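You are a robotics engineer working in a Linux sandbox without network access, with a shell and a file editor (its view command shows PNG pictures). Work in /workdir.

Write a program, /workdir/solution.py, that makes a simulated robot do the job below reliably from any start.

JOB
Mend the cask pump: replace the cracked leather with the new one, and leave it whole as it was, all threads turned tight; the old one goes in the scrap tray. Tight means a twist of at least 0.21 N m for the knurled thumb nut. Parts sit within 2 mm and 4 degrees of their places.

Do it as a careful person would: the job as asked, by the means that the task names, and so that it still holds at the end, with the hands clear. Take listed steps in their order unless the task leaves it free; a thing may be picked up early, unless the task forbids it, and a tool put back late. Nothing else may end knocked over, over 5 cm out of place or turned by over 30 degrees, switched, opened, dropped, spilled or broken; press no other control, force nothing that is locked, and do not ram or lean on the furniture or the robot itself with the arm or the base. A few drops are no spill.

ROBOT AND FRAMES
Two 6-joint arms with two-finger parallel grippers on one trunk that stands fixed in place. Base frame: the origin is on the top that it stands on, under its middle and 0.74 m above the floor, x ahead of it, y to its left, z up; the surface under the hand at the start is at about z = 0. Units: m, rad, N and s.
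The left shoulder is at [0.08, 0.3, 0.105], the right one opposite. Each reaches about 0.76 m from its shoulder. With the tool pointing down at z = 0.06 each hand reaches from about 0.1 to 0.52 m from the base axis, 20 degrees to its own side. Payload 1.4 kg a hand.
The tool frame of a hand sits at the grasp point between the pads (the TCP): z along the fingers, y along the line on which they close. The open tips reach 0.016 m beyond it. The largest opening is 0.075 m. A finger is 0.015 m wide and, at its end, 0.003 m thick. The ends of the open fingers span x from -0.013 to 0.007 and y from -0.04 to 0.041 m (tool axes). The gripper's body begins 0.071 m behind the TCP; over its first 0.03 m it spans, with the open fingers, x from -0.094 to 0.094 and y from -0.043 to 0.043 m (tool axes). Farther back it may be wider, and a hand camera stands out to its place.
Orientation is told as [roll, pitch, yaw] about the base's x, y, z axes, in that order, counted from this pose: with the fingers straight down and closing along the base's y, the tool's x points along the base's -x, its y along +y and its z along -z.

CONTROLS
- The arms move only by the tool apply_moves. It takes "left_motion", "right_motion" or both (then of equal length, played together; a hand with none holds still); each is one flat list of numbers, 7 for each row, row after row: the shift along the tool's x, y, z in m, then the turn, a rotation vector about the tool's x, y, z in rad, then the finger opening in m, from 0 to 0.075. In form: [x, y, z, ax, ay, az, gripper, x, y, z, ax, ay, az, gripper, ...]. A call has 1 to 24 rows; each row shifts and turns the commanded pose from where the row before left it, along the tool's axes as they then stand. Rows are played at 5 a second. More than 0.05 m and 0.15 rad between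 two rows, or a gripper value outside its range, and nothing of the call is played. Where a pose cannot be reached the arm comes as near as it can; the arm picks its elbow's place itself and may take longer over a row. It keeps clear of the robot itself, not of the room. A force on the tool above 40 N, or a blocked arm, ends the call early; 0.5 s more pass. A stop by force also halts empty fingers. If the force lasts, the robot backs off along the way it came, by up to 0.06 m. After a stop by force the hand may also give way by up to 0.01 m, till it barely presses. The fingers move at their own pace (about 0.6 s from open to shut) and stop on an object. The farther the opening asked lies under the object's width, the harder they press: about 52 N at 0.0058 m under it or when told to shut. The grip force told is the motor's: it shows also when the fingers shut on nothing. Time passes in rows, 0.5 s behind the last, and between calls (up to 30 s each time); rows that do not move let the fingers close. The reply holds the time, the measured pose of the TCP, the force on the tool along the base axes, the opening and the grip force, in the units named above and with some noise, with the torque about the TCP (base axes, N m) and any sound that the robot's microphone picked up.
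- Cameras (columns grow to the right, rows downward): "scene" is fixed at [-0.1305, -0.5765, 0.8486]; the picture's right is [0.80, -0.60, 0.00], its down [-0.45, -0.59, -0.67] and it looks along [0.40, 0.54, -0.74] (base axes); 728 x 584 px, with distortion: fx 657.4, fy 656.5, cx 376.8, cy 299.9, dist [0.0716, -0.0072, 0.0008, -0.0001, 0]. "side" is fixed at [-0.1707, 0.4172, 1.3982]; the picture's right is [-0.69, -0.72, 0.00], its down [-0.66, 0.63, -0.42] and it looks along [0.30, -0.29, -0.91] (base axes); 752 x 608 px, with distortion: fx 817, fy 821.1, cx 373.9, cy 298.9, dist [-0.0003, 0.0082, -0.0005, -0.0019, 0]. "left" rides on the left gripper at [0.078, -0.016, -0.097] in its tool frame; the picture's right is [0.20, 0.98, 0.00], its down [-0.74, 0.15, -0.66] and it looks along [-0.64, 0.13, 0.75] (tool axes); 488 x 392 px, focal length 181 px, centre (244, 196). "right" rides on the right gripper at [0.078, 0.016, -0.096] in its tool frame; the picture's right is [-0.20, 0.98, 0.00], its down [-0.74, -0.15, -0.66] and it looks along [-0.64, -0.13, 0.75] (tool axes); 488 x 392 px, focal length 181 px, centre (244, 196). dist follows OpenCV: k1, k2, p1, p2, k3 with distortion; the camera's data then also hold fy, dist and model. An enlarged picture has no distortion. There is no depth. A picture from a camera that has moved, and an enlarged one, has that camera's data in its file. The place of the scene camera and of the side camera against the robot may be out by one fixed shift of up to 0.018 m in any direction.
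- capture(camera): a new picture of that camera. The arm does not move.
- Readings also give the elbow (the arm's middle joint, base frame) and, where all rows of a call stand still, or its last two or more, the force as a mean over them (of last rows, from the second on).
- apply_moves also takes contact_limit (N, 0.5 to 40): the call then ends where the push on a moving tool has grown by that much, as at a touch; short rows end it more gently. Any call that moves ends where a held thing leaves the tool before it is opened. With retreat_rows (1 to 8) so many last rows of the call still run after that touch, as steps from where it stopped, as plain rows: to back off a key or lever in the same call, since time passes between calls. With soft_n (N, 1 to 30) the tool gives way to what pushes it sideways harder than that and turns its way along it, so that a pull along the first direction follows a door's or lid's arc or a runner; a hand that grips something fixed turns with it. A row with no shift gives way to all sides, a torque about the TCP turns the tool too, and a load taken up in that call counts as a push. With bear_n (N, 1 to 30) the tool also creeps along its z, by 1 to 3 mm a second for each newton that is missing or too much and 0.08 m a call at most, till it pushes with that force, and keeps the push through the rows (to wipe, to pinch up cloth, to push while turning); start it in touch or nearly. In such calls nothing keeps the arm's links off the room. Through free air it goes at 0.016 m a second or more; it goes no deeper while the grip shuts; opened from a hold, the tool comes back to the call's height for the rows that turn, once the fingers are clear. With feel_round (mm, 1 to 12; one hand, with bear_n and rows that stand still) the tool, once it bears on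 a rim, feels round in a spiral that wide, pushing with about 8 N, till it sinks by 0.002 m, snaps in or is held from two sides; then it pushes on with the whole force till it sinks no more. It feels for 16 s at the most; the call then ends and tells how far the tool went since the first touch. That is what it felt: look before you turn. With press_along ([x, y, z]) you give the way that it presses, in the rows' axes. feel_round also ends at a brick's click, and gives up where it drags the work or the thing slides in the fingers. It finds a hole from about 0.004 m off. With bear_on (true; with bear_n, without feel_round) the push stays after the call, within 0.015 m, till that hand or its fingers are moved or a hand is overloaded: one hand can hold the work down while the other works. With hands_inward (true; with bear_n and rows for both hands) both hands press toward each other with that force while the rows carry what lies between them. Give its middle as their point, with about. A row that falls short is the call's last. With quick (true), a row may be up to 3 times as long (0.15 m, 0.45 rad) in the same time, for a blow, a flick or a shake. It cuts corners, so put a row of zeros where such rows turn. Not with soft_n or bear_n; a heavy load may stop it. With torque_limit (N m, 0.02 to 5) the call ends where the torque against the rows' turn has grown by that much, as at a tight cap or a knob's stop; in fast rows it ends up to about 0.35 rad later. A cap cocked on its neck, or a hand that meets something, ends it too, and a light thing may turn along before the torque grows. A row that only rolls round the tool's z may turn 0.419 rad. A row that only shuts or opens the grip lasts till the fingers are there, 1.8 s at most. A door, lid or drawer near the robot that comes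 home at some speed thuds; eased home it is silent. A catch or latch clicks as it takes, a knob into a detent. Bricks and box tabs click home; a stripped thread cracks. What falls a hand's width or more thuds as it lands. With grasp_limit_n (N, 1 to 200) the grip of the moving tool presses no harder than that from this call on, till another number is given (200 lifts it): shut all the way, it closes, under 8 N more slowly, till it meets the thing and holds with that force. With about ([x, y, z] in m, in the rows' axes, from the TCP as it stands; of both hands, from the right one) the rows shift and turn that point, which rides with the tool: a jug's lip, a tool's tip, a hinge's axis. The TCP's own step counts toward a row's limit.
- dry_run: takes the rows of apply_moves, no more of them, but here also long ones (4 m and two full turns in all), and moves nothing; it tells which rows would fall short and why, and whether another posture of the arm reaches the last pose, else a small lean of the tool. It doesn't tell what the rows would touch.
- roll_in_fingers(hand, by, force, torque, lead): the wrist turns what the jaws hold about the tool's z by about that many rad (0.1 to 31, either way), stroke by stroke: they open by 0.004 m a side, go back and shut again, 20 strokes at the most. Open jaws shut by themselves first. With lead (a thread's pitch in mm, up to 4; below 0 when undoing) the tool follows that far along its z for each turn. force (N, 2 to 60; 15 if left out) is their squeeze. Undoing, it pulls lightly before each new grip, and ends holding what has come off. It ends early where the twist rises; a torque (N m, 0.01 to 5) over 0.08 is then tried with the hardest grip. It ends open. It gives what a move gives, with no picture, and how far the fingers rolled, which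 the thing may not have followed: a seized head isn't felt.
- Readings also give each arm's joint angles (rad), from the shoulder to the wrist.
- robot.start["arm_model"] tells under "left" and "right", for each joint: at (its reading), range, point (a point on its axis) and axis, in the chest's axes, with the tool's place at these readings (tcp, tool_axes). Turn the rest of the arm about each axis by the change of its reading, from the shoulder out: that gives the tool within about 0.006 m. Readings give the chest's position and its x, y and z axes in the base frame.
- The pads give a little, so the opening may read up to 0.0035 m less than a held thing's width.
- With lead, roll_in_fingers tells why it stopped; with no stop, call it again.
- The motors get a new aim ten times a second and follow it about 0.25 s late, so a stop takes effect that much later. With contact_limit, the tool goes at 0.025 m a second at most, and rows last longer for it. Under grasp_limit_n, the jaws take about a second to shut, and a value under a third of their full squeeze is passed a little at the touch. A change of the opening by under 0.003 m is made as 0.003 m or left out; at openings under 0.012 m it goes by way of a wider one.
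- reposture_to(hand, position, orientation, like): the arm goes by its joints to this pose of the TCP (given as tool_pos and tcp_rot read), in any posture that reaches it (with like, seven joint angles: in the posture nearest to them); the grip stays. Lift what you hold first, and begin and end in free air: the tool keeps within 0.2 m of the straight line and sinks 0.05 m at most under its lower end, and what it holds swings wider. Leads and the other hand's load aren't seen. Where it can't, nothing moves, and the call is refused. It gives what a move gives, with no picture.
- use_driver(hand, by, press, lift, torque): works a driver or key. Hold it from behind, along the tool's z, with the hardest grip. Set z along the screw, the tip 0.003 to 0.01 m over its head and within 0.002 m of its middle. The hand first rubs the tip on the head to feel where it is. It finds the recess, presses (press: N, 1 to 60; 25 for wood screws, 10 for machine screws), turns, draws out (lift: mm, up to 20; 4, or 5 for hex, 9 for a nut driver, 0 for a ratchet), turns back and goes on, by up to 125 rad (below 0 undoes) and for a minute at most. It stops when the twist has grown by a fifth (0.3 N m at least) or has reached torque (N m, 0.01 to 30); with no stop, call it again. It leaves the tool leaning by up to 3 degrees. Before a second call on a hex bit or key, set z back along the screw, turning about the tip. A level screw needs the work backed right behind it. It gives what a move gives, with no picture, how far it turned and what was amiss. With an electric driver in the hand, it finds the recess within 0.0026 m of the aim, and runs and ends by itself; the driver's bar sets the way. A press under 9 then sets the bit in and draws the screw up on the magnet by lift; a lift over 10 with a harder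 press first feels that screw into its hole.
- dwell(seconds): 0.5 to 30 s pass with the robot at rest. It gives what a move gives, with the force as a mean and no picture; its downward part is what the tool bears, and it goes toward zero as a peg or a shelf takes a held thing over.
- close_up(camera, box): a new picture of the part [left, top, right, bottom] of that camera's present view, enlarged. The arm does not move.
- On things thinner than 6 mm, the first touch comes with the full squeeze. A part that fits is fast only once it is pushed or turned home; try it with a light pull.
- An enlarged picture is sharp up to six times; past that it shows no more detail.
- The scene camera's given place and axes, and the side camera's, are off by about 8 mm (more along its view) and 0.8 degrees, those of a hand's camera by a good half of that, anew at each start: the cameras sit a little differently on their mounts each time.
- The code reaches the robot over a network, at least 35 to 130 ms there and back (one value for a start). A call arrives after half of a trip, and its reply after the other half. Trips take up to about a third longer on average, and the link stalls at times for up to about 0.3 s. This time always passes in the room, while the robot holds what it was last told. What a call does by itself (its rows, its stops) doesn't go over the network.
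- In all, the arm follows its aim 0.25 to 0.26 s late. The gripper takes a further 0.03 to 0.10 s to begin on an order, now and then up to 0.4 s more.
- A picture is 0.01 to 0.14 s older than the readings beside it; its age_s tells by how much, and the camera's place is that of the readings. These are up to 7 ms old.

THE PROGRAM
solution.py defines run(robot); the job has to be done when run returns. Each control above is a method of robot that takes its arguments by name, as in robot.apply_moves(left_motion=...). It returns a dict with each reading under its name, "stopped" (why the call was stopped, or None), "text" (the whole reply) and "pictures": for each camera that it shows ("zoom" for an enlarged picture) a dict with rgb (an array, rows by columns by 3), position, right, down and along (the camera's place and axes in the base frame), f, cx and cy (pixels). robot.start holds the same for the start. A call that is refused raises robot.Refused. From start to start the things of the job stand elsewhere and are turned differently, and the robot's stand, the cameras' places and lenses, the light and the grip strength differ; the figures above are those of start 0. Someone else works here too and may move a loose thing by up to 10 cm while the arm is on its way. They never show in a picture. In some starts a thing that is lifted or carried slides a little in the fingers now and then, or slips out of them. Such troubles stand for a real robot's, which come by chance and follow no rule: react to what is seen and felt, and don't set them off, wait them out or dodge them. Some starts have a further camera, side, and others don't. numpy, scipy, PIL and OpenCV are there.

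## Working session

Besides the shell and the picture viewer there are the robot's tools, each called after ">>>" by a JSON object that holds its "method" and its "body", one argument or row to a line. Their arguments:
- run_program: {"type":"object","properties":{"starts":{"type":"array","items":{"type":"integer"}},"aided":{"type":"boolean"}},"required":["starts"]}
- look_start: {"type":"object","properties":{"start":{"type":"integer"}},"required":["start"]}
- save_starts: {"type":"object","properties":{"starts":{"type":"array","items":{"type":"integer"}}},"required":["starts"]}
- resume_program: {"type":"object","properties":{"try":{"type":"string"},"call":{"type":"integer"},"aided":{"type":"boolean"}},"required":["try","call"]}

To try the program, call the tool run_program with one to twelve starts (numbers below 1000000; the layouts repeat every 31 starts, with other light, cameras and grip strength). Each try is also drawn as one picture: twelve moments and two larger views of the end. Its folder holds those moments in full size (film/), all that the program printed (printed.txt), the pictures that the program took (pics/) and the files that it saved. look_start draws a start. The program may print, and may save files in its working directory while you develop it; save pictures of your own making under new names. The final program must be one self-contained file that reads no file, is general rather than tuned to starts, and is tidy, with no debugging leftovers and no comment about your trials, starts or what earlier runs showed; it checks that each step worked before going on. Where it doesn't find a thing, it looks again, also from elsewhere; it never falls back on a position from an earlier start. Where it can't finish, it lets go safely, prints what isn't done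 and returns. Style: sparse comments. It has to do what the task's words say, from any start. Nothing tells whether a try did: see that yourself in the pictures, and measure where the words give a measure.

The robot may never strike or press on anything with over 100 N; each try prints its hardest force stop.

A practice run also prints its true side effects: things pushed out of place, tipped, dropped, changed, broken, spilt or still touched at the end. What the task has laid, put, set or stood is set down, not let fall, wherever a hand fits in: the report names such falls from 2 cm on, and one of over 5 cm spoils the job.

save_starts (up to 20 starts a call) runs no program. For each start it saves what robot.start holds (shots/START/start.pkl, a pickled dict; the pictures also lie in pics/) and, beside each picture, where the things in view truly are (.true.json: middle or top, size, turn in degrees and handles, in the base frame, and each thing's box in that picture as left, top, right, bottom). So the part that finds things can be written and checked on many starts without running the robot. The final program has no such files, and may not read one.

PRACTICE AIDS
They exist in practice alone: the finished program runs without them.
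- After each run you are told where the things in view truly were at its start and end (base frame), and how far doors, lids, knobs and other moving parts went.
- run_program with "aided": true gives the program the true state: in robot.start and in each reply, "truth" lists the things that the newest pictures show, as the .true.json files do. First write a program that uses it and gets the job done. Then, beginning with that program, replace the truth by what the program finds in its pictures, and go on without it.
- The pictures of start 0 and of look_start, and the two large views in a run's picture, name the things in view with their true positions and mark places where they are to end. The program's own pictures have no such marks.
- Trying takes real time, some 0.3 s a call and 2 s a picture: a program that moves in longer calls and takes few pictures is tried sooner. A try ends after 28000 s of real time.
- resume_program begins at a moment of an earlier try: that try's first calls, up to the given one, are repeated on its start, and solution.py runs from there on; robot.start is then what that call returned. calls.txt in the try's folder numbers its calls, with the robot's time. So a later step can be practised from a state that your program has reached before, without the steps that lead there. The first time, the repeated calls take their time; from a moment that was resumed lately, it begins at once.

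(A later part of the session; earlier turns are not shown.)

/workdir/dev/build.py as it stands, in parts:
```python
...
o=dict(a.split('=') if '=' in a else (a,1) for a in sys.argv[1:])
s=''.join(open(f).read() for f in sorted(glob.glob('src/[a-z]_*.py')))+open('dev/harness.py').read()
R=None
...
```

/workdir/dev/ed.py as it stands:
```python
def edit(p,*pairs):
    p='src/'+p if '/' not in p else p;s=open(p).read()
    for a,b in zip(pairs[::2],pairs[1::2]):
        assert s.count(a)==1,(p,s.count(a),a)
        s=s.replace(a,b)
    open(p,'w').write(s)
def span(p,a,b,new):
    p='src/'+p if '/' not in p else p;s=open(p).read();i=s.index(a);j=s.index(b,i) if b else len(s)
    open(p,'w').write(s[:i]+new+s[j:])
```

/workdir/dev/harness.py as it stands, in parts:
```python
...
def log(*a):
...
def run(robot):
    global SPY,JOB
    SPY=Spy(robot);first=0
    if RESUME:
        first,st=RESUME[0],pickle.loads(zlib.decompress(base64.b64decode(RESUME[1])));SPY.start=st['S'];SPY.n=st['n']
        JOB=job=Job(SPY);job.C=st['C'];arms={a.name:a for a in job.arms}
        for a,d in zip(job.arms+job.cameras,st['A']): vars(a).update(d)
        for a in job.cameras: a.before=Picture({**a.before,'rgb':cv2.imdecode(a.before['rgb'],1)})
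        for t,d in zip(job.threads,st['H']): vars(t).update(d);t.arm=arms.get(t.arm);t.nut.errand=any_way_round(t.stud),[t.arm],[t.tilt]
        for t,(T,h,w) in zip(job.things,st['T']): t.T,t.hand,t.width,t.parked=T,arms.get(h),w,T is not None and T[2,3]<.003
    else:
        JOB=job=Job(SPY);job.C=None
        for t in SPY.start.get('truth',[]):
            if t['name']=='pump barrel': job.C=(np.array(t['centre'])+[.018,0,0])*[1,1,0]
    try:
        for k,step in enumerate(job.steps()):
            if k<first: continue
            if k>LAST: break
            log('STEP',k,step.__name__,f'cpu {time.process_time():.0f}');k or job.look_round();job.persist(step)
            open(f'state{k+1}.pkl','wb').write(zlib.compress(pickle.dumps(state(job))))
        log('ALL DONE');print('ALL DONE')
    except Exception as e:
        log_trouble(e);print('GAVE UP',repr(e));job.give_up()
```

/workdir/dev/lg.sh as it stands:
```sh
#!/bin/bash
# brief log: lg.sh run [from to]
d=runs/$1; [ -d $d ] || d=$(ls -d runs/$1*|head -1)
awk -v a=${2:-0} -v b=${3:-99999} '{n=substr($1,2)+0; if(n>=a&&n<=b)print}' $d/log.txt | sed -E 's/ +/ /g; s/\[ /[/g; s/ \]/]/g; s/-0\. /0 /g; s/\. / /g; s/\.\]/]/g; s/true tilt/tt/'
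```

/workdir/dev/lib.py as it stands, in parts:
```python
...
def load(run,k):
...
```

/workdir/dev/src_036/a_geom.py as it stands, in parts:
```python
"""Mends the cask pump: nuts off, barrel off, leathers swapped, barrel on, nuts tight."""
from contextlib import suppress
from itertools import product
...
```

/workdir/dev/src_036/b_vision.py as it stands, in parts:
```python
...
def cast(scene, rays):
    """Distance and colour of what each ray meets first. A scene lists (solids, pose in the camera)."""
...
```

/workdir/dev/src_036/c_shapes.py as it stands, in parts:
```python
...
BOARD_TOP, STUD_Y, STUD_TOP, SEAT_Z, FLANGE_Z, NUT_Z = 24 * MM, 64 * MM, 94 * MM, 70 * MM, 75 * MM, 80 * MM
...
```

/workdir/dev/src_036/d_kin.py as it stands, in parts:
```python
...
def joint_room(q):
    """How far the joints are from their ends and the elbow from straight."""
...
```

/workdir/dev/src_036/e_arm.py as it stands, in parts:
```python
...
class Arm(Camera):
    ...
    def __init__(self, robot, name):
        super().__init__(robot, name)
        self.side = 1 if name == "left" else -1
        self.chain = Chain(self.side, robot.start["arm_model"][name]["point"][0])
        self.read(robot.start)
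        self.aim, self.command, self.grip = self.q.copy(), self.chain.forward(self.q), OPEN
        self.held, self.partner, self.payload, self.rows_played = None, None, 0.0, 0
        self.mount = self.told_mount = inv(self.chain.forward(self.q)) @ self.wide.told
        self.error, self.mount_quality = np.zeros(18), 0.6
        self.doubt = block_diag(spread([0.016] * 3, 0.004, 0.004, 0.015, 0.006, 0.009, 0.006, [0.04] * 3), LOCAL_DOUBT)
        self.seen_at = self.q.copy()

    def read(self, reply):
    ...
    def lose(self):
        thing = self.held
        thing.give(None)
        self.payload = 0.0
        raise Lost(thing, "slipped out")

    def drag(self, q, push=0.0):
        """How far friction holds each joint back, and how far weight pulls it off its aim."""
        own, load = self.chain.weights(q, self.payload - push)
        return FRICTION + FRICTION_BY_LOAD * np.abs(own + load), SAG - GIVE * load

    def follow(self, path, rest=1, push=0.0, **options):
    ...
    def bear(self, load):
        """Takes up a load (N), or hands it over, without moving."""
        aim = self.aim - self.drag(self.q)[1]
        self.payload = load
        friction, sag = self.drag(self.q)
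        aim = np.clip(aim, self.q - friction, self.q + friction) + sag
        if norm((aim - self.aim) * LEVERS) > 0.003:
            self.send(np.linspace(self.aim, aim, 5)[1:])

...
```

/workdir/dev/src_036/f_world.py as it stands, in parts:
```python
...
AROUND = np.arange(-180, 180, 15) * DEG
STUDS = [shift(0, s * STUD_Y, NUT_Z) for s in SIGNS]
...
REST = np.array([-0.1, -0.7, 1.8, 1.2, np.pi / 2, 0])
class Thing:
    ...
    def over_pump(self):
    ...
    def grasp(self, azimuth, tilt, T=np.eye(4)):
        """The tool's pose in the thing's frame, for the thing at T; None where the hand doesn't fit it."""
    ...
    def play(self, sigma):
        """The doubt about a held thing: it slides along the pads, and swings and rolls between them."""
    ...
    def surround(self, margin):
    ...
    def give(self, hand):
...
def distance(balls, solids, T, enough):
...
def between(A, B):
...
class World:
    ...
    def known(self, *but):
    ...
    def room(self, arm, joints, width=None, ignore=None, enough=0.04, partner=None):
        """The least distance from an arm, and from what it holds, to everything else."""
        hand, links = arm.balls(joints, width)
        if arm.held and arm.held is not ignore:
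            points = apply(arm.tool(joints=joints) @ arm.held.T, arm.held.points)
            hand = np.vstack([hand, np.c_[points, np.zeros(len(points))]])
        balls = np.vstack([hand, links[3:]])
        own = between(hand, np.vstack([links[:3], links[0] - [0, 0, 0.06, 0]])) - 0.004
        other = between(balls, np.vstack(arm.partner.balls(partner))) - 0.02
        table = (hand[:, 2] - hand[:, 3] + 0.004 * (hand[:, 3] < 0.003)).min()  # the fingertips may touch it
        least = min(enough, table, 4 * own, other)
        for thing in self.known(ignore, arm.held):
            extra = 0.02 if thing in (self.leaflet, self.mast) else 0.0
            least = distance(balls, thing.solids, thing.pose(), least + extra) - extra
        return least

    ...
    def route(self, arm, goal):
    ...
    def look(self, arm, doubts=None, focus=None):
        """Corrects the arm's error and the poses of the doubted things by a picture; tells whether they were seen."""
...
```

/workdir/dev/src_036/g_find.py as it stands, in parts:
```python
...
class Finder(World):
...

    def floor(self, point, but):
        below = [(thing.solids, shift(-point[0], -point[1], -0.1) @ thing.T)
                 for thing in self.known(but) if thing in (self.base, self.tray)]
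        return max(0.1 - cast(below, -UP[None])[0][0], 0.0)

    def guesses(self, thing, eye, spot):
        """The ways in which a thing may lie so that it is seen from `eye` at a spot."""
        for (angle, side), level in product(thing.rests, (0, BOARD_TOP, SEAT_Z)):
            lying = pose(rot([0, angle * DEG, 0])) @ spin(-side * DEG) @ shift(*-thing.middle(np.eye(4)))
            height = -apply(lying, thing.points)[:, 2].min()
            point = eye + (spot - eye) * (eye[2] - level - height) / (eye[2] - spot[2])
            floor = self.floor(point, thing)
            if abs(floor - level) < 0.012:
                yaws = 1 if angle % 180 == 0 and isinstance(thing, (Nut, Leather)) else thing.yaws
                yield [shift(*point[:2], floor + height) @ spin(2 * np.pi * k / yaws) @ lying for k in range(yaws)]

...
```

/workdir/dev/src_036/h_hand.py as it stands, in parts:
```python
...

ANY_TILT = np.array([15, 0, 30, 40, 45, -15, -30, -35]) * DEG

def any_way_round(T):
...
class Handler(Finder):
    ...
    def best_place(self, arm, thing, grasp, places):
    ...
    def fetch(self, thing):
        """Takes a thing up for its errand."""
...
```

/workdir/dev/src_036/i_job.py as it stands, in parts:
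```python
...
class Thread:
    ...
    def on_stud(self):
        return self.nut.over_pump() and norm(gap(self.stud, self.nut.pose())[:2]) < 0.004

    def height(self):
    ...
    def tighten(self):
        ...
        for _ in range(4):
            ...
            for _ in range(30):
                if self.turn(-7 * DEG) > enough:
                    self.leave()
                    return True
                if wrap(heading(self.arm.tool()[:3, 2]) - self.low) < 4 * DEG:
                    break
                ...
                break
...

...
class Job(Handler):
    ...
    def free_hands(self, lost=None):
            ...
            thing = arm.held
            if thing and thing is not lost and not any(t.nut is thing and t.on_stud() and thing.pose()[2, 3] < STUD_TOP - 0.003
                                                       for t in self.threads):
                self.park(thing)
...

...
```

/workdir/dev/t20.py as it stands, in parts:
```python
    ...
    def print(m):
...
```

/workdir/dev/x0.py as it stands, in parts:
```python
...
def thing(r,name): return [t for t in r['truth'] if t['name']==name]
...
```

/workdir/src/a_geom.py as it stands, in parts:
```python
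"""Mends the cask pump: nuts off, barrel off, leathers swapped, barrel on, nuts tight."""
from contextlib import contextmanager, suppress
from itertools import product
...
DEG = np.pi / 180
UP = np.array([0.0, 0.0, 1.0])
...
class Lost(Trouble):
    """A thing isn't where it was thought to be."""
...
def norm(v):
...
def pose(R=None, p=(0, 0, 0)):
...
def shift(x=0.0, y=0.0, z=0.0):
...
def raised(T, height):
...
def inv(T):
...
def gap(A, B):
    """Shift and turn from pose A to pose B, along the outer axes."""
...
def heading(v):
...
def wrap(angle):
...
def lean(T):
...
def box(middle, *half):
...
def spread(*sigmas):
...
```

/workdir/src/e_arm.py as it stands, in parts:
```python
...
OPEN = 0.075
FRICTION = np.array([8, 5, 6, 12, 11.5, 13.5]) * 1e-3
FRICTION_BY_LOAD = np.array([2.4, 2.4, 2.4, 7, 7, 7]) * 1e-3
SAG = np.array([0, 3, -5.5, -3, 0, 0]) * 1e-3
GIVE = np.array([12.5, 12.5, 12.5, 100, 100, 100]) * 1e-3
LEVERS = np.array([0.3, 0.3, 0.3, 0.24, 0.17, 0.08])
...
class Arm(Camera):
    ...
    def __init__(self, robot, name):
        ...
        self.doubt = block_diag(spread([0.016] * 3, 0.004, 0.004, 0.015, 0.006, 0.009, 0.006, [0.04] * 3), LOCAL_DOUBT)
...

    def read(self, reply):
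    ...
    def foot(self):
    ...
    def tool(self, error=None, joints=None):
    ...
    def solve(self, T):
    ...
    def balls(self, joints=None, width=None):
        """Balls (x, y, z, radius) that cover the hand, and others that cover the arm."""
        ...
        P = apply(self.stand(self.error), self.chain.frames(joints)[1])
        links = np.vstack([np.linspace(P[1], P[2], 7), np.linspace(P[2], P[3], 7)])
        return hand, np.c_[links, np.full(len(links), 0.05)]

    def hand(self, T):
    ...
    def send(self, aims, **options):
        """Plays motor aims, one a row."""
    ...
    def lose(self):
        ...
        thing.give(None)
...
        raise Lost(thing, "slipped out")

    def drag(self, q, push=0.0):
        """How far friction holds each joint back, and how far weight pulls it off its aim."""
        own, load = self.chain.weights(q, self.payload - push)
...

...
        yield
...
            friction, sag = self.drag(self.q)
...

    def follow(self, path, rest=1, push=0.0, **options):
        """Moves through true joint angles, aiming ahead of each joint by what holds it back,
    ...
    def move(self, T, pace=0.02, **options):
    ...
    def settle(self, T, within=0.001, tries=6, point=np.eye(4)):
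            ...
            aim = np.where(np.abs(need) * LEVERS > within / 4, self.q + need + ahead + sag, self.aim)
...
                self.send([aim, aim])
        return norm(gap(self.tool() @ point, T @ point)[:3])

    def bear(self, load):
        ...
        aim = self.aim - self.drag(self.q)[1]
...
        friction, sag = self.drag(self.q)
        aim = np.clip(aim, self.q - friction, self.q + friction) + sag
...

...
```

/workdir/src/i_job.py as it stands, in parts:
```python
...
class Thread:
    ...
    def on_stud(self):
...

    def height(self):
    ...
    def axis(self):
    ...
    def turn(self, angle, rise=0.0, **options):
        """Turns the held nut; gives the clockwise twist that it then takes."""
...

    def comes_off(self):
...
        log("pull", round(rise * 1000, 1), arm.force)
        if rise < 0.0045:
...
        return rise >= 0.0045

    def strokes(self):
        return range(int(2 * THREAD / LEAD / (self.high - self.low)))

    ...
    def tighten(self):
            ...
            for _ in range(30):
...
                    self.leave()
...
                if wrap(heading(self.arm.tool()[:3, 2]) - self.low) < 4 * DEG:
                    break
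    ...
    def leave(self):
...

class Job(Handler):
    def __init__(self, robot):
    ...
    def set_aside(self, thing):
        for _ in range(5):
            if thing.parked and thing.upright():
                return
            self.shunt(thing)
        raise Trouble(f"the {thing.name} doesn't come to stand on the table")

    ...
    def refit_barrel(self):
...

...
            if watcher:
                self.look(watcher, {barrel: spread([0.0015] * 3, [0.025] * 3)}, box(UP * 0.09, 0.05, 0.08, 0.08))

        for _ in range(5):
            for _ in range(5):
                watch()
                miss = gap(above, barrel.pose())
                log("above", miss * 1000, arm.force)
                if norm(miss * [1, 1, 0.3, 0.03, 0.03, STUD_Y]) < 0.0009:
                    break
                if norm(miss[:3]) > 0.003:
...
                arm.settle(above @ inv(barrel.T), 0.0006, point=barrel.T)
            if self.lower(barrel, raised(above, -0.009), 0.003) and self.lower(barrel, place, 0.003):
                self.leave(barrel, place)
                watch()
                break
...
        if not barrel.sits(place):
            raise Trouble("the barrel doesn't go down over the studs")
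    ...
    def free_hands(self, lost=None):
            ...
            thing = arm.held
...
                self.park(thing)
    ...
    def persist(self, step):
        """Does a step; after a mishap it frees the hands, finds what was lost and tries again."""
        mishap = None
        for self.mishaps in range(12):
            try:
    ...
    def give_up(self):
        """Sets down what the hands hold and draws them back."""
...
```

```bash
cd /workdir && cat > /tmp/e.py <<'EOF'
exec(open('dev/ed.py').read())
span('i_job.py','    def comes_off(self):','    def strokes(self):','''    def comes_off(self):
        """Pulls lightly at the nut and looks whether it has come up."""
        arm, nut, start = self.arm, self.nut, self.arm.tool()
        arm.move(raised(start, self.axis()[2, 3] + 0.018 - nut.pose()[2, 3]), 0.003)
        self.job.look(arm, {nut: nut.play(0.001)}, nut.surround(0.035) - UP * 0.01)
        rise = gap(self.axis(), nut.pose())[2]
        log("pull", round(rise * 1000, 1), arm.force)
        if rise < 0.0045:
            arm.move(start, 0.005, rest=0)
        return rise >= 0.0045

''')
edit('i_job.py','''        return self.nut.over_pump() and norm(gap(self.stud, self.nut.pose())[:2]) < 0.004
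''','''        T = self.nut.pose()
        return NUT_Z - 0.01 < T[2, 3] < STUD_TOP - 0.002 and norm(gap(self.stud, T)[:2]) < 0.005 and lean(T) < 8 * DEG
''','''            if thing and thing is not lost and not any(t.nut is thing and t.on_stud() and thing.pose()[2, 3] < STUD_TOP - 0.003
                                                       for t in self.threads):''','''            if thing and thing is not lost and not any(t.nut is thing and t.on_stud() for t in self.threads):''',
'''                if self.turn(-7 * DEG) > enough:
                    self.leave()
                    return True
''','''                twist = self.turn(-7 * DEG)
                if twist > enough:
                    self.leave()
                    return twist < np.inf
''',
'''                if norm(miss[:3]) > 0.003:
                    arm.move(above @ inv(barrel.T), 0.003)
''','''                if norm(miss[:3]) > 0.003:
                    with arm.learning():
                        arm.move(above @ inv(barrel.T), 0.002)
''',
'''        for _ in range(5):
            for _ in range(5):
                if watcher:
                    self.look(watcher, {barrel: spread([0.0015] * 3, [0.025] * 3)}, box(UP * 0.09, 0.05, 0.08, 0.08))
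''','''
        def watch():
            if watcher:
                self.look(watcher, {barrel: spread([0.0015] * 3, [0.025] * 3)}, box(UP * 0.09, 0.05, 0.08, 0.08))

        for _ in range(5):
            for _ in range(5):
                watch()
''','''                self.leave(barrel, place)
                break
            arm.move(above @ inv(barrel.T), 0.003)
''','''                self.leave(barrel, place)
                watch()
                break
            with arm.learning():
                arm.move(raised(above, 0.008) @ inv(barrel.T), 0.003)
''')
edit('e_arm.py','''        return FRICTION + FRICTION_BY_LOAD * np.abs(own + load), SAG - GIVE * load
''','''        return [FRICTION + FRICTION_BY_LOAD * np.abs(own + load), SAG - GIVE * load] + self.trim

    @contextmanager
    def learning(self):
        """Learns the drag under the present load from a short move through free air."""
        before = self.q
        yield
        if self.payload:
            friction, sag = self.drag(self.q)
            lag, step = self.aim - self.q - sag, self.q - before
            way = np.where(np.abs(step) > 0.002, np.sign(step), np.sign(lag) * (np.abs(lag) > friction))
            miss = np.clip(lag - way * friction, -friction, friction)
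            self.trim = self.trim + 0.45 * miss * [way, np.abs(way)]
            log("trim", way, miss * np.abs(way) * LEVERS * 1000)
''','''            self.send([aim, aim])
''','''            with self.learning():
                self.send([aim, aim])
''','''        self.payload = 0.0
        raise''','''        self.payload, self.trim = 0.0, 0 * self.trim
        raise''','''        self.payload = load
''','''        self.payload, self.trim = load, 0 * self.trim
''','''        self.seen_at = self.q.copy()
''','''        self.seen_at, self.trim = self.q.copy(), np.zeros((2, 6))
''')
edit('a_geom.py','import suppress','import contextmanager, suppress')
EOF
python /tmp/e.py; for s in 25 2 12 10 19 6 20 5; do echo -n "$s: "; a=$(grep "STEP 5" runs/036_start$s/log.txt | sed -E 's/\[([0-9]+).*/\1/'); [ -n "$a" ] && dev/lg.sh 036_start$s $a 9999 | grep "lowered barrel\|above" | sed -E 's/^\[[0-9]+ [0-9]+s\] //; s/lowered barrel/L/; s/above/a/' | awk '{printf "%s%s %s %s] ", $1,$2,$3,$4}'; echo; done; ls runs/036_start1/ | head -5; ls runs/036_start1/pics | sed -n '195,215p' | tr '\n' ' '
```

```text
25: 
2: a[-2.2 -1.1 10.2] a[0 0.2 0.3] L[6.6 7.1 5.6] L[2.8 2.5 -1.1] L[2.8 3.1 1.8] L[2.8 3.1 1.8] 
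12: a[-0.8 4 9.5] a[-1.9 0.5 -1.2] a[0.2 0.4 0.5] L[1.7 -0.4 -3.5] L[1.7 -0.4 -3.5] L[1.3 -0.9 -0.3] L[1.3 -0.9 -0.3] 
10: a[-2.2 2.3 5.2] a[-0.8 -0.3 -2.4] a[0.7 0.4 0.8] L[1.9 -0.8 -2.9] L[1.9 -0.8 -2.9] L[2.4 -1 0.5] L[2.4 -1 0.5] 
19: a[3.4 2.7 13.7] a[1.7 -1.5 -0.5] a[0.4 0.4 0] L[1.6 0.4 -2.2] L[1.6 0.4 -2.2] L[1 0 0.8] L[1 0 0.8] 
6: a[-0.1 1.1 8.7] a[1.1 -0.1 0.6] a[-1.2 0.7 -1.2] a[-0.3 0 -0.5] L[0.9 4.4 2.7] L[0.9 4.4 2.7] L[6.9 12.4 17.8] L[2.7 4.6 1.8] 
20: a[-2.8 -1.5 7.6] a[0 -1.3 1.3] a[0.6 -1.8 1.3] a[-0.1 0 0.8] L[1.2 -0.4 -4.2] L[1.2 -0.4 -4.2] L[1.3 -0.6 0.6] L[1.3 -0.6 0.6] 
5: a[0.8 -1 7.1] a[0 0.9 -0.8] a[0.6 -2.4 -3.3] a[0.8 0.4 -0.1] a[0 -0.1 -0.1] L[3.4 5.5 4.2] L[3.3 3.8 5.5] L[0.7 0.5 -1.1] L[0.7 0.5 -1.1] 
calls.txt
film
film.png
fit0026.jpg
fit0028.jpg
1060_zoom.json 1060_zoom.png 1061_zoom.json 1061_zoom.png 1062_zoom.json 1062_zoom.png 1063_zoom.json 1063_zoom.png 1064_zoom.json 1064_zoom.png 1065_zoom.json 1065_zoom.png 1066_zoom.json 1066_zoom.png 1067_zoom.json 1067_zoom.png 1068_zoom.json 1068_zoom.png 1069_zoom.json 1069_zoom.png 1070_zoom.json 
```

```bash
cd /workdir; grep -c "learning" src/e_arm.py src/i_job.py; dev/lg.sh 036_start1 840 985 | grep "match" | grep -v none | awk '{print $6,$7,$8}' | uniq -c; sed -n '840,990p' runs/036_start1/calls.txt | awk '{print $1,$2,$3,$4,$5}' | cut -c1-60 | awk 'NR<=6'; ls runs/036_start1/pics/*.png | wc -l
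```

```text
src/e_arm.py:2
src/i_job.py:2
      1 [-154.3 -59.5 150.1]
      1 [-154.3 -59.5 150]
      1 [-481.3 -576.3 862.3]
      5 [-488.9 45.5 1382.7]
      2 [-481.3 -576.3 862.3]
      1 [-317.1 -6.9 236.9]
      1 [-317.1 -6.8 236.9]
      2 [-488.9 45.5 1382.7]
      3 [-481.3 -576.3 862.3]
      2 [-317.3 -7.3 235.9]
      1 [-317.4 -7.2 235.8]
      5 [-488.9 45.5 1382.7]
      5 [-481.3 -576.3 862.3]
      1 [-87.1 187.9 189.8]
      2 [-481.3 -576.3 862.3]
      2 [-87.3 188.1 189.3]
      1 [-87.5 188.3 189.3]
      1 [-87.5 188.3 189.2]
      1 [-87.5 188.3 189.1]
      5 [-488.9 45.5 1382.7]
      3 [-481.3 -576.3 862.3]
      1 [-292.9 -197.2 234]
      1 [-488.9 45.5 1382.7]
      1 [-481.3 -576.3 862.3]
      1 [-293 -196.9 234.6]
      1 [-293 -196.8 234.7]
      1 [-293 -196.7 234.8]
      5 [-488.9 45.5 1382.7]
      5 [-481.3 -576.3 862.3]
      1 [-18.8 -326.7 193.5]
      1 [-488.9 45.5 1382.7]
      4 [-481.3 -576.3 862.3]
      1 [-18.2 -326.8 193.7]
      1 [-18.2 -326.8 193.8]
      1 [-18.1 -326.8 193.8]
      1 [-18 -326.8 193.8]
      5 [-488.9 45.5 1382.7]
      4 [-481.3 -576.3 862.3]
840 1193.2 s capture 
841 1193.5 s close_up 
842 1193.9 s close_up 
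843 1199.6 s apply_moves 
844 1200.7 s apply_moves 
845 1200.8 s close_up 
1625
```

View /workdir/runs/036_start1/film.png

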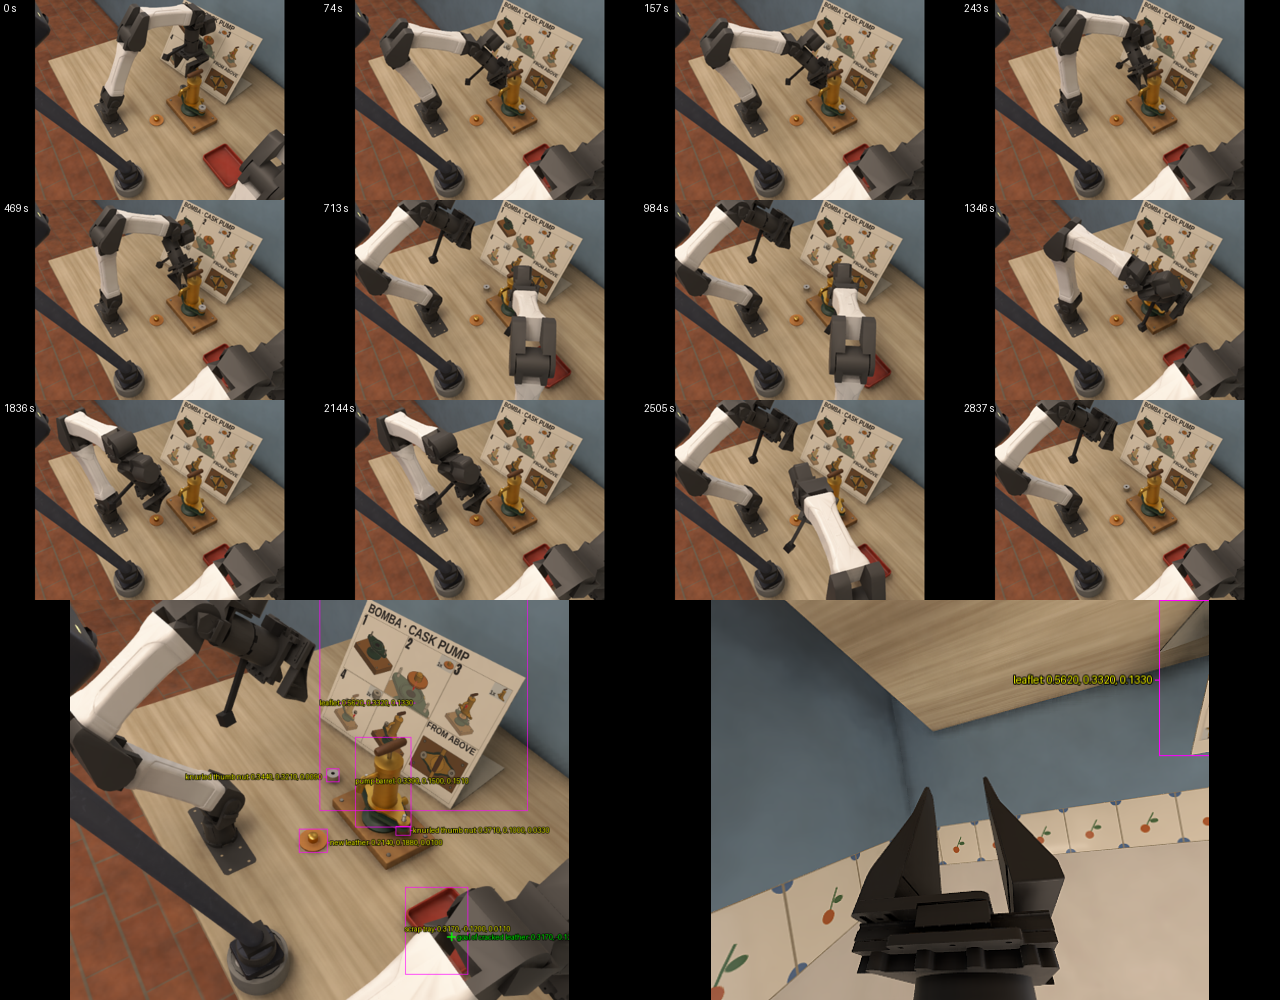

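```bash
cd /workdir && dev/lg.sh 036_start1 840 985 | grep "match" | grep "\-292.9\|\-18.8\|-317.1" | cut -c1-150; ls runs/036_start1/match08[45]* runs/036_start1/match09[456]* | tr '\n' ' ' | sed 's/runs\/036_start1\///g'
```

```text
[863 1217s] match nut from [-317.1 -6.9 236.9] q0.33 at [21.6 -52.5 40.5] lean 180 yaw 179 err[7.6 -2.5 -1] tt 2
[867 1217s] match nut from [-317.1 -6.8 236.9] q0.27 at [43.6 -67.9 38] lean 90 yaw -121 err[25.6 -25.5 5] tt 2
[929 1278s] match nut from [-292.9 -197.2 234] q0.22 at [24.3 -47.2 37.9] lean 90 yaw 57 err[18.1 6.2 4.9] tt 2
[957 1306s] match nut from [-18.8 -326.7 193.5] q0.39 at [-24.8 -21.5 38.6] lean 90 yaw 83 err[-40.5 20.2 5.6] tt 2
[982 1306s] match nut from [-481.3 -576.3 862.3] q0.38 at [0.3 -174.8 13.9] lean 90 yaw 127 err[-18.8 -118 -19.1] tt 2
match0841.jpg match0842.jpg match0851.jpg match0853.jpg match0854.jpg match0855.jpg match0856.jpg match0857.jpg match0859.jpg match0941.jpg match0942.jpg match0944.jpg match0945.jpg match0946.jpg match0947.jpg match0948.jpg match0950.jpg match0951.jpg match0952.jpg match0953.jpg match0954.jpg match0957.jpg match0961.jpg match0963.jpg match0964.jpg match0965.jpg match0966.jpg match0969.jpg grep: warning: stray \ before -
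```

```bash
cd /workdir && R=runs/036_start1; python dev/mont.py /tmp/m.png 3 420 $R/match0841.jpg $R/match0863.jpg $R/match0929.jpg $R/match0957.jpg $(ls $R/match089[0-9].jpg | head -1) $R/match0965.jpg
```

```text
(no output)
```

View /tmp/m.png

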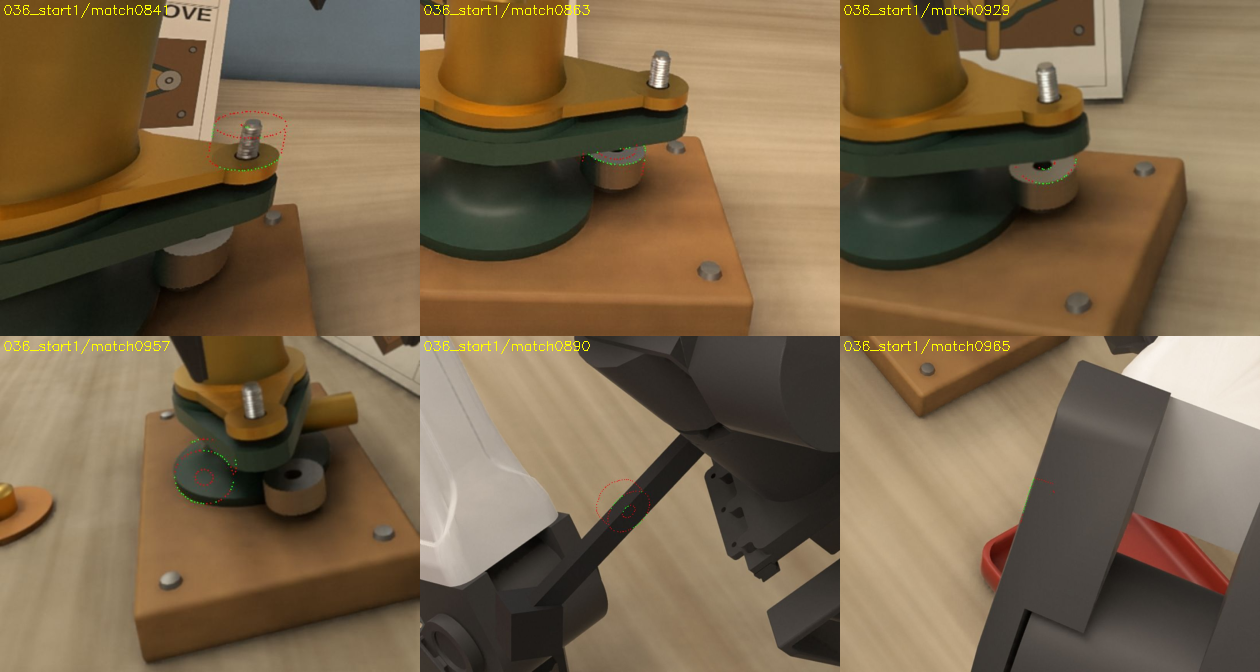

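```bash
cd /workdir && cat > /tmp/e.py <<'EOF'
exec(open('dev/ed.py').read())
span('g_find.py','    def floor(self, point, but):','    def guesses(','''    def floor(self, point, but):
        """The height of what lies under a point."""
        top = max(point[2], BOARD_TOP + 0.02)
        below = [(thing.solids, shift(-point[0], -point[1], -top) @ thing.T)
                 for thing in self.known(but) if thing in (self.base, self.tray)]
        return max(top - cast(below, -UP[None])[0][0], 0.0)

''')
EOF
python /tmp/e.py
dev/lg.sh 036_start25 620 660 | grep -v none | cut -c1-170 | head -12
cat > dev/t21.py <<'EOF'
exec(open('dev/lib.py').read())
j=load('036_start25',2);n=j.nuts[0];print(n.T[:3,3]*1000,heading(n.T[:3,2])/DEG,[a.foot()*1000 for a in j.arms])
j.barrel.T=shift(.18,-.22)
for arm in j.arms:
  for tilt in ANY_TILT:
    for az in AROUND+heading(n.T[:3,2]):
        g=n.grasp(az,tilt,n.T)
        if g is None: continue
        T=n.T@g;qs=[arm.solve(x) for x in (T,raised(T,.014),T@n.approach)]
        r=[joint_room(q-arm.error[6:12]) for q in qs]
        if r[0]>0:
            h,l=arm.balls(qs[0],.041);B=np.vstack([h,l[3:]]);ph,pl=arm.partner.balls(REST)
            print(arm.name,round(tilt/DEG),round(wrap(az)/DEG),np.round(r,2).tolist(),'room',round(j.room(arm,qs[0],.041,n,.04,REST)*1000),'own',round(between(h,l[:3])*1000),'ph',round(between(B,ph)*1000),'pl',round(between(B,pl)*1000),'pump',round(distance(B,j.base.solids,j.base.T,.1)*1000))
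EOF
export OMP_NUM_THREADS=1 OPENBLAS_NUM_THREADS=1; python dev/t21.py | head -40
```

```text
[622 820s] look l OK q0.91/266 [-0.2 -0.1 -0] | nut q0.92/87 d[0 0 0 -0.5 0.7 -0.2] at[0 64 87.1] lean 0.0 err[0 0 -0.4] tt 0
[626 825s] turn 35 2062 twist -0.04 [1.6 -0.4 9.1] [0.6 0.7 0.4] h 7.17 7.18
[627 827s] pull 7.1 [-1.5 -0.3 -2.5]
[629 831s] TEXT ['heard: thud']
[629 831s] STOP left stopped in row 8 (left hand): the held thing left the tool; the commanded pose is now the measured one []
[630 832s] TROUBLE the nut slipped out ['persist:1816', 'take_off_nuts:1716', 'park:1530', 'put:1490', 'hover:1460', 'travel:965', 'follow:694', 'send:668', 'lose:676']
[639 839s] match nut from [-1010.7 -672.8 703.9] q0.70 at [-84.9 159.6 12.3] lean 90 yaw 67 err[-0.4 0.8 -0.7] tt 90
[640 839s] match nut from [-1010.7 -672.8 703.9] q0.17 at [-48 -21.3 40.4] lean 180 yaw -180 err[-48 42.7 -57.1] tt 0
[642 839s] match nut from [-469.4 -459.6 891.2] q0.73 at [-84.6 159.1 13.5] lean 90 yaw 66 err[0 0.3 0.5] tt 90
[643 839s] match nut from [-469.4 -459.6 891.2] q0.36 at [-28 -6.9 85.7] lean 180 yaw 179 err[-28 57.1 -11.8] tt 0
[644 839s] match nut from [-469.4 -459.6 891.2] q0.21 at [-33.2 4.7 38.1] lean 90 yaw 164 err[-33.4 60.2 -50.9] tt 0
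[645 839s] match nut from [-469.4 -459.6 891.2] q0.25 at [-3.3 -36.8 38.4] lean 90 yaw 157 err[-11.1 30.6 -50.6] tt 0
[-82.2 163.3  13.9] -114.20724853122968 [array([-148.9,  183. ,    0. ]), array([-152.5, -417. ,    0. ])]
left 15 66 [0.23, 0.17, 0.08] room -169 own -38 ph 426 pl 373 pump 32
left 15 -144 [0.16, 0.15, 0.04] room -166 own -38 ph 452 pl 421 pump 33
left 15 -129 [0.27, 0.21, 0.11] room -161 own -36 ph 441 pl 417 pump 29
left 15 -114 [0.31, 0.25, 0.15] room -169 own -38 ph 432 pl 411 pump 26
left 15 -99 [0.34, 0.3, 0.19] room -168 own -38 ph 427 pl 409 pump 29
left 15 -84 [0.34, 0.34, 0.23] room -148 own -33 ph 426 pl 411 pump 27
left 15 -69 [0.33, 0.37, 0.25] room -155 own -35 ph 430 pl 417 pump 29
left 15 -54 [0.33, 0.38, 0.27] room -207 own -48 ph 438 pl 417 pump 32
left 15 -39 [0.32, 0.38, 0.28] room -193 own -44 ph 449 pl 424 pump 33
left 15 -24 [0.33, 0.38, 0.28] room -133 own -29 ph 462 pl 436 pump 29
left 15 -9 [0.33, 0.37, 0.26] room -122 own -26 ph 476 pl 454 pump 26
left 15 6 [0.34, 0.34, 0.23] room -152 own -34 ph 478 pl 455 pump 29
left 15 21 [0.34, 0.3, 0.2] room -169 own -38 ph 475 pl 427 pump 33
left 15 36 [0.31, 0.26, 0.16] room -168 own -38 ph 460 pl 403 pump 30
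left 15 51 [0.27, 0.21, 0.12] room -160 own -36 ph 439 pl 384 pump 29
left 0 66 [0.3, 0.24, 0.16] room -169 own -38 ph 438 pl 397 pump 36
left 0 81 [0.24, 0.19, 0.11] room -205 own -47 ph 435 pl 397 pump 42
left 0 96 [0.19, 0.13, 0.06] room -250 own -59 ph 440 pl 404 pump 39
left 0 -174 [0.19, 0.14, 0.06] room -248 own -58 ph 468 pl 445 pump 32
left 0 -159 [0.25, 0.19, 0.11] room -202 own -46 ph 457 pl 419 pump 31
left 0 -144 [0.3, 0.24, 0.16] room -167 own -38 ph 434 pl 395 pump 33
left 0 -129 [0.35, 0.28, 0.2] room -151 own -34 ph 412 pl 377 pump 27
left 0 -114 [0.37, 0.32, 0.23] room -137 own -30 ph 395 pl 365 pump 21
left 0 -99 [0.39, 0.35, 0.26] room -112 own -24 ph 385 pl 360 pump 20
left 0 -84 [0.4, 0.37, 0.28] room -107 own -23 ph 384 pl 364 pump 12
left 0 -69 [0.41, 0.39, 0.29] room -182 own -41 ph 391 pl 375 pump 9
left 0 -54 [0.42, 0.39, 0.3] room -245 own -57 ph 406 pl 393 pump 12
left 0 -39 [0.42, 0.4, 0.3] room -210 own -48 ph 426 pl 413 pump 13
left 0 -24 [0.42, 0.39, 0.3] room -130 own -29 ph 448 pl 431 pump 9
left 0 -9 [0.41, 0.39, 0.29] room -54 own -10 ph 464 pl 455 pump 12
left 0 6 [0.4, 0.37, 0.28] room -78 own -16 ph 475 pl 455 pump 27
left 0 21 [0.39, 0.35, 0.26] room -114 own -25 ph 481 pl 434 pump 33
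left 0 36 [0.37, 0.32, 0.23] room -138 own -31 ph 462 pl 416 pump 30
left 0 51 [0.34, 0.28, 0.2] room -151 own -34 ph 447 pl 404 pump 32
left 30 -114 [0.08, 0.08, -0.13] room -167 own -38 ph 477 pl 443 pump 32
left 30 -99 [0.21, 0.15, 0.01] room -190 own -43 ph 476 pl 452 pump 36
left 30 -84 [0.24, 0.19, 0.01] room -186 own -43 ph 476 pl 447 pump 42
left 30 -69 [0.28, 0.24, 0.03] room -174 own -39 ph 477 pl 440 pump 48
left 30 -54 [0.24, 0.27, 0.09] room -196 own -45 ph 477 pl 436 pump 47Exception ignored on flushing sys.stdout:
BrokenPipeError: [Errno 32] Broken pipe
```

```bash
cd /workdir && export OMP_NUM_THREADS=1 OPENBLAS_NUM_THREADS=1; python dev/t21.py | awk '$1=="right" || $8>-25' | head -40
```

```text
[-82.2 163.3  13.9] -114.20724853122968 [array([-148.9,  183. ,    0. ]), array([-152.5, -417. ,    0. ])]
right 30 66 [0.18, 0.16, 0.2] room -57 own 293 ph 12 pl -37 pump 27
right 30 81 [0.2, 0.18, 0.22] room -60 own 280 ph 11 pl -40 pump 31
right 30 96 [0.19, 0.18, 0.21] room -52 own 276 ph 11 pl -32 pump 36
right 30 111 [0.17, 0.15, 0.18] room -47 own 281 ph 11 pl -27 pump 5
right 30 126 [0.11, 0.09, 0.12] room -38 own 295 ph 11 pl -18 pump -19
right 30 36 [0.06, 0.02, 0.05] room -48 own 337 ph 13 pl -28 pump 30
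right 30 51 [0.14, 0.12, 0.15] room -48 own 313 ph 12 pl -28 pump 25
right 40 66 [0.3, 0.29, 0.32] room -50 own 305 ph 31 pl -30 pump 22
right 40 81 [0.32, 0.31, 0.34] room -44 own 292 ph 32 pl -24 pump 25
right 40 96 [0.31, 0.3, 0.34] room -37 own 288 ph 33 pl -17 pump 20
right 40 111 [0.29, 0.27, 0.31] room -28 own 294 ph 34 pl -8 pump -1
right 40 126 [0.23, 0.22, 0.24] room -21 own 307 ph 33 pl -1 pump -16
right 40 141 [0.14, 0.12, 0.13] room -26 own 325 ph 31 pl -6 pump -17
right 40 21 [0.03, -0.02, -0.02] room -52 own 340 ph 22 pl -32 pump 33
right 40 36 [0.18, 0.17, 0.19] room -46 own 329 ph 25 pl -26 pump 30
right 40 51 [0.26, 0.25, 0.28] room -51 own 318 ph 28 pl -31 pump 24
right 45 66 [0.35, 0.34, 0.38] room -43 own 300 ph 45 pl -23 pump 19
right 45 81 [0.37, 0.36, 0.4] room -35 own 295 ph 48 pl -15 pump 21
right 45 96 [0.36, 0.35, 0.39] room -28 own 295 ph 49 pl -8 pump 13
right 45 111 [0.33, 0.32, 0.36] room -18 own 300 ph 49 pl 2 pump -9
right 45 126 [0.28, 0.27, 0.29] room -18 own 313 ph 48 pl 9 pump -18
right 45 141 [0.18, 0.17, 0.18] room -16 own 329 ph 46 pl 4 pump -15
right 45 21 [0.09, 0.06, 0.06] room -50 own 337 ph 33 pl -30 pump 33
right 45 36 [0.23, 0.22, 0.24] room -48 own 323 ph 37 pl -28 pump 30
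right 45 51 [0.31, 0.29, 0.33] room -49 own 310 ph 42 pl -29 pump 22
right -30 -159 [0.11, 0.09, 0.07] room -41 own 317 ph 82 pl -21 pump 31
right -30 -39 [0.03, 0.03, 0.06] room -18 own 299 ph 79 pl 4 pump -18
right -35 -159 [0.13, 0.12, 0.11] room -38 own 318 ph 95 pl -18 pump 32
right -35 -39 [0.03, 0.03, 0.07] room -24 own 300 ph 85 pl 14 pump -24
right -35 -24 [0.01, -0.07, -0.07] room -9 own 331 ph 56 pl 11 pump -9
```

```bash
cd /workdir && export OMP_NUM_THREADS=1 OPENBLAS_NUM_THREADS=1; python dev/t21.py | awk '$1=="left" && $2<0 && $10>-30' | head -20; python - <<'EOF'
import cv2,glob
f=sorted(glob.glob('/workdir/runs/036_start25/film/*'));print([x.split('/')[-1] for x in f])
EOF
```

```text
left -15 -129 [0.38, 0.32, 0.23] room -121 own -26 ph 394 pl 346 pump 25
left -15 -114 [0.41, 0.34, 0.25] room -97 own -20 ph 370 pl 327 pump 15
left -15 -99 [0.42, 0.35, 0.26] room -82 own -16 ph 355 pl 319 pump 9
left -15 -9 [0.43, 0.36, 0.27] room -68 own -13 ph 450 pl 455 pump 11
left -15 6 [0.42, 0.35, 0.27] room -49 own 0 ph 475 pl 458 pump 24
left -15 21 [0.42, 0.35, 0.26] room -76 own -11 ph 483 pl 445 pump 31
left -15 36 [0.41, 0.34, 0.25] room -99 own -21 ph 472 pl 436 pump 31
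left -15 51 [0.38, 0.31, 0.23] room -123 own -27 ph 464 pl 430 pump 34
left -30 66 [0.36, 0.31, 0.23] room -120 own -26 ph 489 pl 462 pump 36
left -30 -144 [0.37, 0.31, 0.23] room -117 own -25 ph 389 pl 345 pump 31
left -30 -129 [0.4, 0.32, 0.24] room -90 own -17 ph 358 pl 321 pump 25
left -30 -114 [0.4, 0.32, 0.24] room -73 own -14 ph 334 pl 301 pump 13
left -30 -99 [0.38, 0.31, 0.23] room -108 own -23 ph 322 pl 289 pump -1
left -30 -39 [0.35, 0.28, 0.2] room -121 own -26 ph 379 pl 382 pump -18
left -30 -24 [0.35, 0.29, 0.21] room -86 own -17 ph 411 pl 426 pump -8
left -30 -9 [0.36, 0.29, 0.21] room -46 own -8 ph 448 pl 455 pump 1
left -30 6 [0.37, 0.3, 0.22] room -38 own 2 ph 484 pl 464 pump 17
left -30 21 [0.38, 0.31, 0.23] room -52 own 5 ph 491 pl 461 pump 31
left -30 36 [0.4, 0.32, 0.24] room -76 own -8 ph 488 pl 460 pump 32
left -30 51 [0.4, 0.32, 0.24] room -91 own -17 ph 488 pl 460 pump 34
['00_0s.png', '01_42s.png', '02_96s.png', '03_157s.png', '04_244s.png', '05_377s.png', '06_606s.png', '07_747s.png', '08_926s.png', '09_1142s.png', '10_1410s.png', '11_1674s.png']
```

```bash
cd /workdir && R=runs/036_start25; python - <<'EOF'
import cv2
a=cv2.imread('/workdir/runs/036_start25/film/11_1674s.png');print(a.shape)
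EOF
ls $R/pics/*.png | wc -l; python dev/mont.py /tmp/m.png 3 480 $R/film/11_1674s.png $R/match0639.jpg $R/match0642.jpg
```

```text
(400, 640, 3)
333
```

View /tmp/m.png

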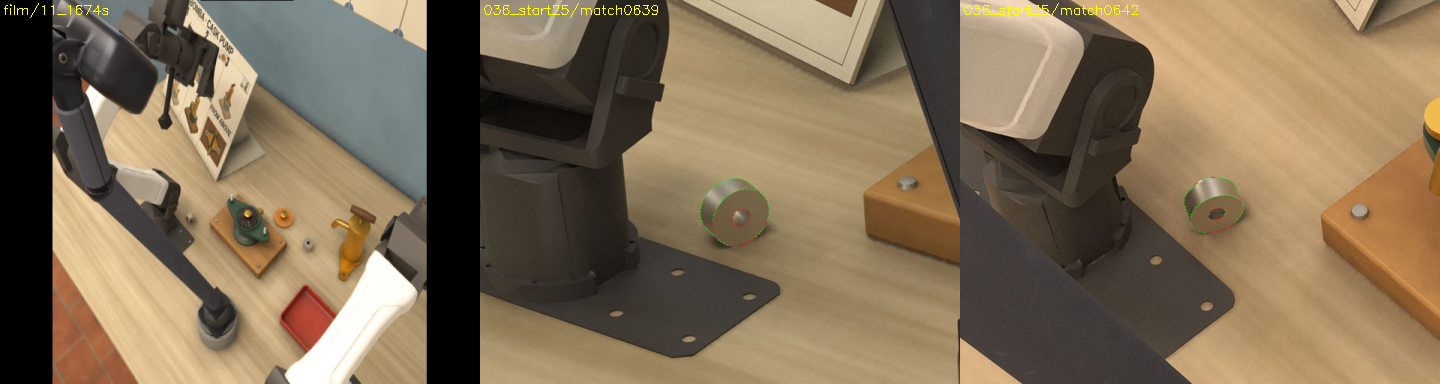

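```bash
cd /workdir && cat > /tmp/e.py <<'EOF'
exec(open('dev/ed.py').read())
edit('e_arm.py','''        links = np.vstack([np.linspace(P[1], P[2], 7), np.linspace(P[2], P[3], 7)])
        return hand, np.c_[links, np.full(len(links), 0.05)]
''','''        links = np.vstack([P[0] + UP * 0.02, P[0] + UP * 0.055, np.linspace(P[1], P[2], 7), np.linspace(P[2], P[3], 7)])
        return hand, np.c_[links, [0.036, 0.042] + [0.05] * 14]
''')
edit('f_world.py','''        balls = np.vstack([hand, links[3:]])
        own = between(hand, np.vstack([links[:3], links[0] - [0, 0, 0.06, 0]])) - 0.004
''','''        balls = np.vstack([hand, links[5:]])
        own = between(hand, links[:5]) - 0.003
''')
edit('h_hand.py','-15, -30, -35]) * DEG','-15, -30, -35, -42]) * DEG')
edit('dev/harness.py',"for a,d in zip(job.arms+job.cameras,st['A']): vars(a).update(d)\n        for a in job.cameras","for a,d in zip(job.arms+job.cameras,st['A']): vars(a).update(d)\n        for a in job.cameras")
EOF
python /tmp/e.py
cat > dev/xdrop.py <<'EOF'

_steps=Job.steps
def drop_steps(job):
    rng=np.random.default_rng(int(abs(job.arms[0].wide.told[0,3])*1e6)+SEED)
    def test(t,home):
        def go():
            if not done:
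                job.fetch(t);arm=t.hand
                place=job.best_place(arm,t,inv(t.T),any_way_round(home) if t is not job.barrel else [home])[1]
                path=job.route(arm,arm.solve(raised(place,t.clearance)@inv(t.T)))
                k=int(len(path)*rng.uniform(*PART));arm.follow(path[:k+1:2]+[path[k]])
                done.append(1);arm.grip=OPEN;T=t.pose();arm.payload=0
                t.give(None);arm.follow(path[k::-1][:5],grasp_limit_n=200)
                log('DROP',t.name,T[:3,3]*1000);raise Lost(t,'was dropped')
            job.set_aside(t)
        done=[];n=SPY.n
        try: job.persist(go);print('RECOVERED',t.name,SPY.n-n,job.mishaps);log('RECOVERED');return True
        except Trouble as e: print('FAILED',t.name,e);log('FAILED');job.give_up();return False
    def drops():
        for name,k in PLAN:
            t=job.nuts[int(name[3])] if name[:3]=='nut' else getattr(job,name)
            home=raised(STUDS[int(name[3])],STUD_TOP-NUT_Z) if name[:3]=='nut' else t.homes[0]
            for _ in range(k):
                if not test(t,home): break
    return _steps(job)[:UPTO]+[drops,job.stand_back]
Job.steps=drop_steps
EOF
sed -i 's/for self.mishaps in range(12)/for self.mishaps in range(TRIES)/; s/^class Job(Handler):/TRIES = 12\n\n\nclass Job(Handler):/' src/i_job.py
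(cat dev/xdrop.py; echo "SEED,PART,UPTO,TRIES,PLAN=0,(.5,.9),2,5,[('nut0',3),('nut1',3)]") > /tmp/x.py
export OMP_NUM_THREADS=1 OPENBLAS_NUM_THREADS=1; python dev/t21.py | awk '$8>-1' | head; python dev/build.py resume=036_start20:2 extra=/tmp/x.py
```

```text
[-82.2 163.3  13.9] -114.20724853122968 [array([-148.9,  183. ,    0. ]), array([-152.5, -417. ,    0. ])]
resume at call 734
```

>>> {"method": "resume_program", "body": {
  "try": "036_start20",
  "call": 734,
  "aided": true
}}

```text
start 20: the program ran to its end; ended at 1746 s after 501 calls; force stops 0; side effects: cp nut2 is still touched; picture: runs/037_start20/film.png
truly, at the start (base frame, m): new leather middle [0.145, 0.144, 0.01], turned 171.0 degrees; pump barrel middle [0.289, 0.0, 0.151], turned -90.0 degrees; knurled thumb nut middle [0.307, 0.064, 0.089], turned -90.0 degrees; knurled thumb nut middle [0.307, -0.064, 0.089], turned -90.0 degrees; scrap top [0.267, -0.27, 0.004], turned -90.0 degrees; scrap tray middle [0.267, -0.27, 0.011], turned -90.0 degrees; leaflet middle [0.584, 0.324, 0.133], turned -93.0 degrees
truly, at the end (base frame, m): new leather middle [0.145, 0.144, 0.01], turned 171.0 degrees; pump barrel middle [0.289, 0.0, 0.151], turned -90.0 degrees; knurled thumb nut middle [0.356, 0.287, 0.009], turned -146.0 degrees; knurled thumb nut middle [0.25, -0.32, 0.272], turned -20.0 degrees; scrap top [0.267, -0.27, 0.004], turned -90.0 degrees; scrap tray middle [0.267, -0.27, 0.011], turned -90.0 degrees; leaflet middle [0.584, 0.324, 0.133], turned -93.0 degrees
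Held up: the nut was dropped.
Held up: the nut slipped out.
Held up: the nut isn't where it should be.
RECOVERED nut 149 3
Held up: the nut was dropped.
Held up: the nut can't be found.
Held up: the nut slipped out.
Held up: the nut slipped out.
Held up: the nut isn't where it should be.
FAILED nut the nut isn't where it should be
Held up: the nut was dropped.
Held up: the nut can't be brought to its place.
Held up: the nut can't be brought to its place.
Held up: the nut can't be brought to its place.
Held up: the nut can't be brought to its place.
FAILED nut the nut can't be brought to its place
ALL DONE
```

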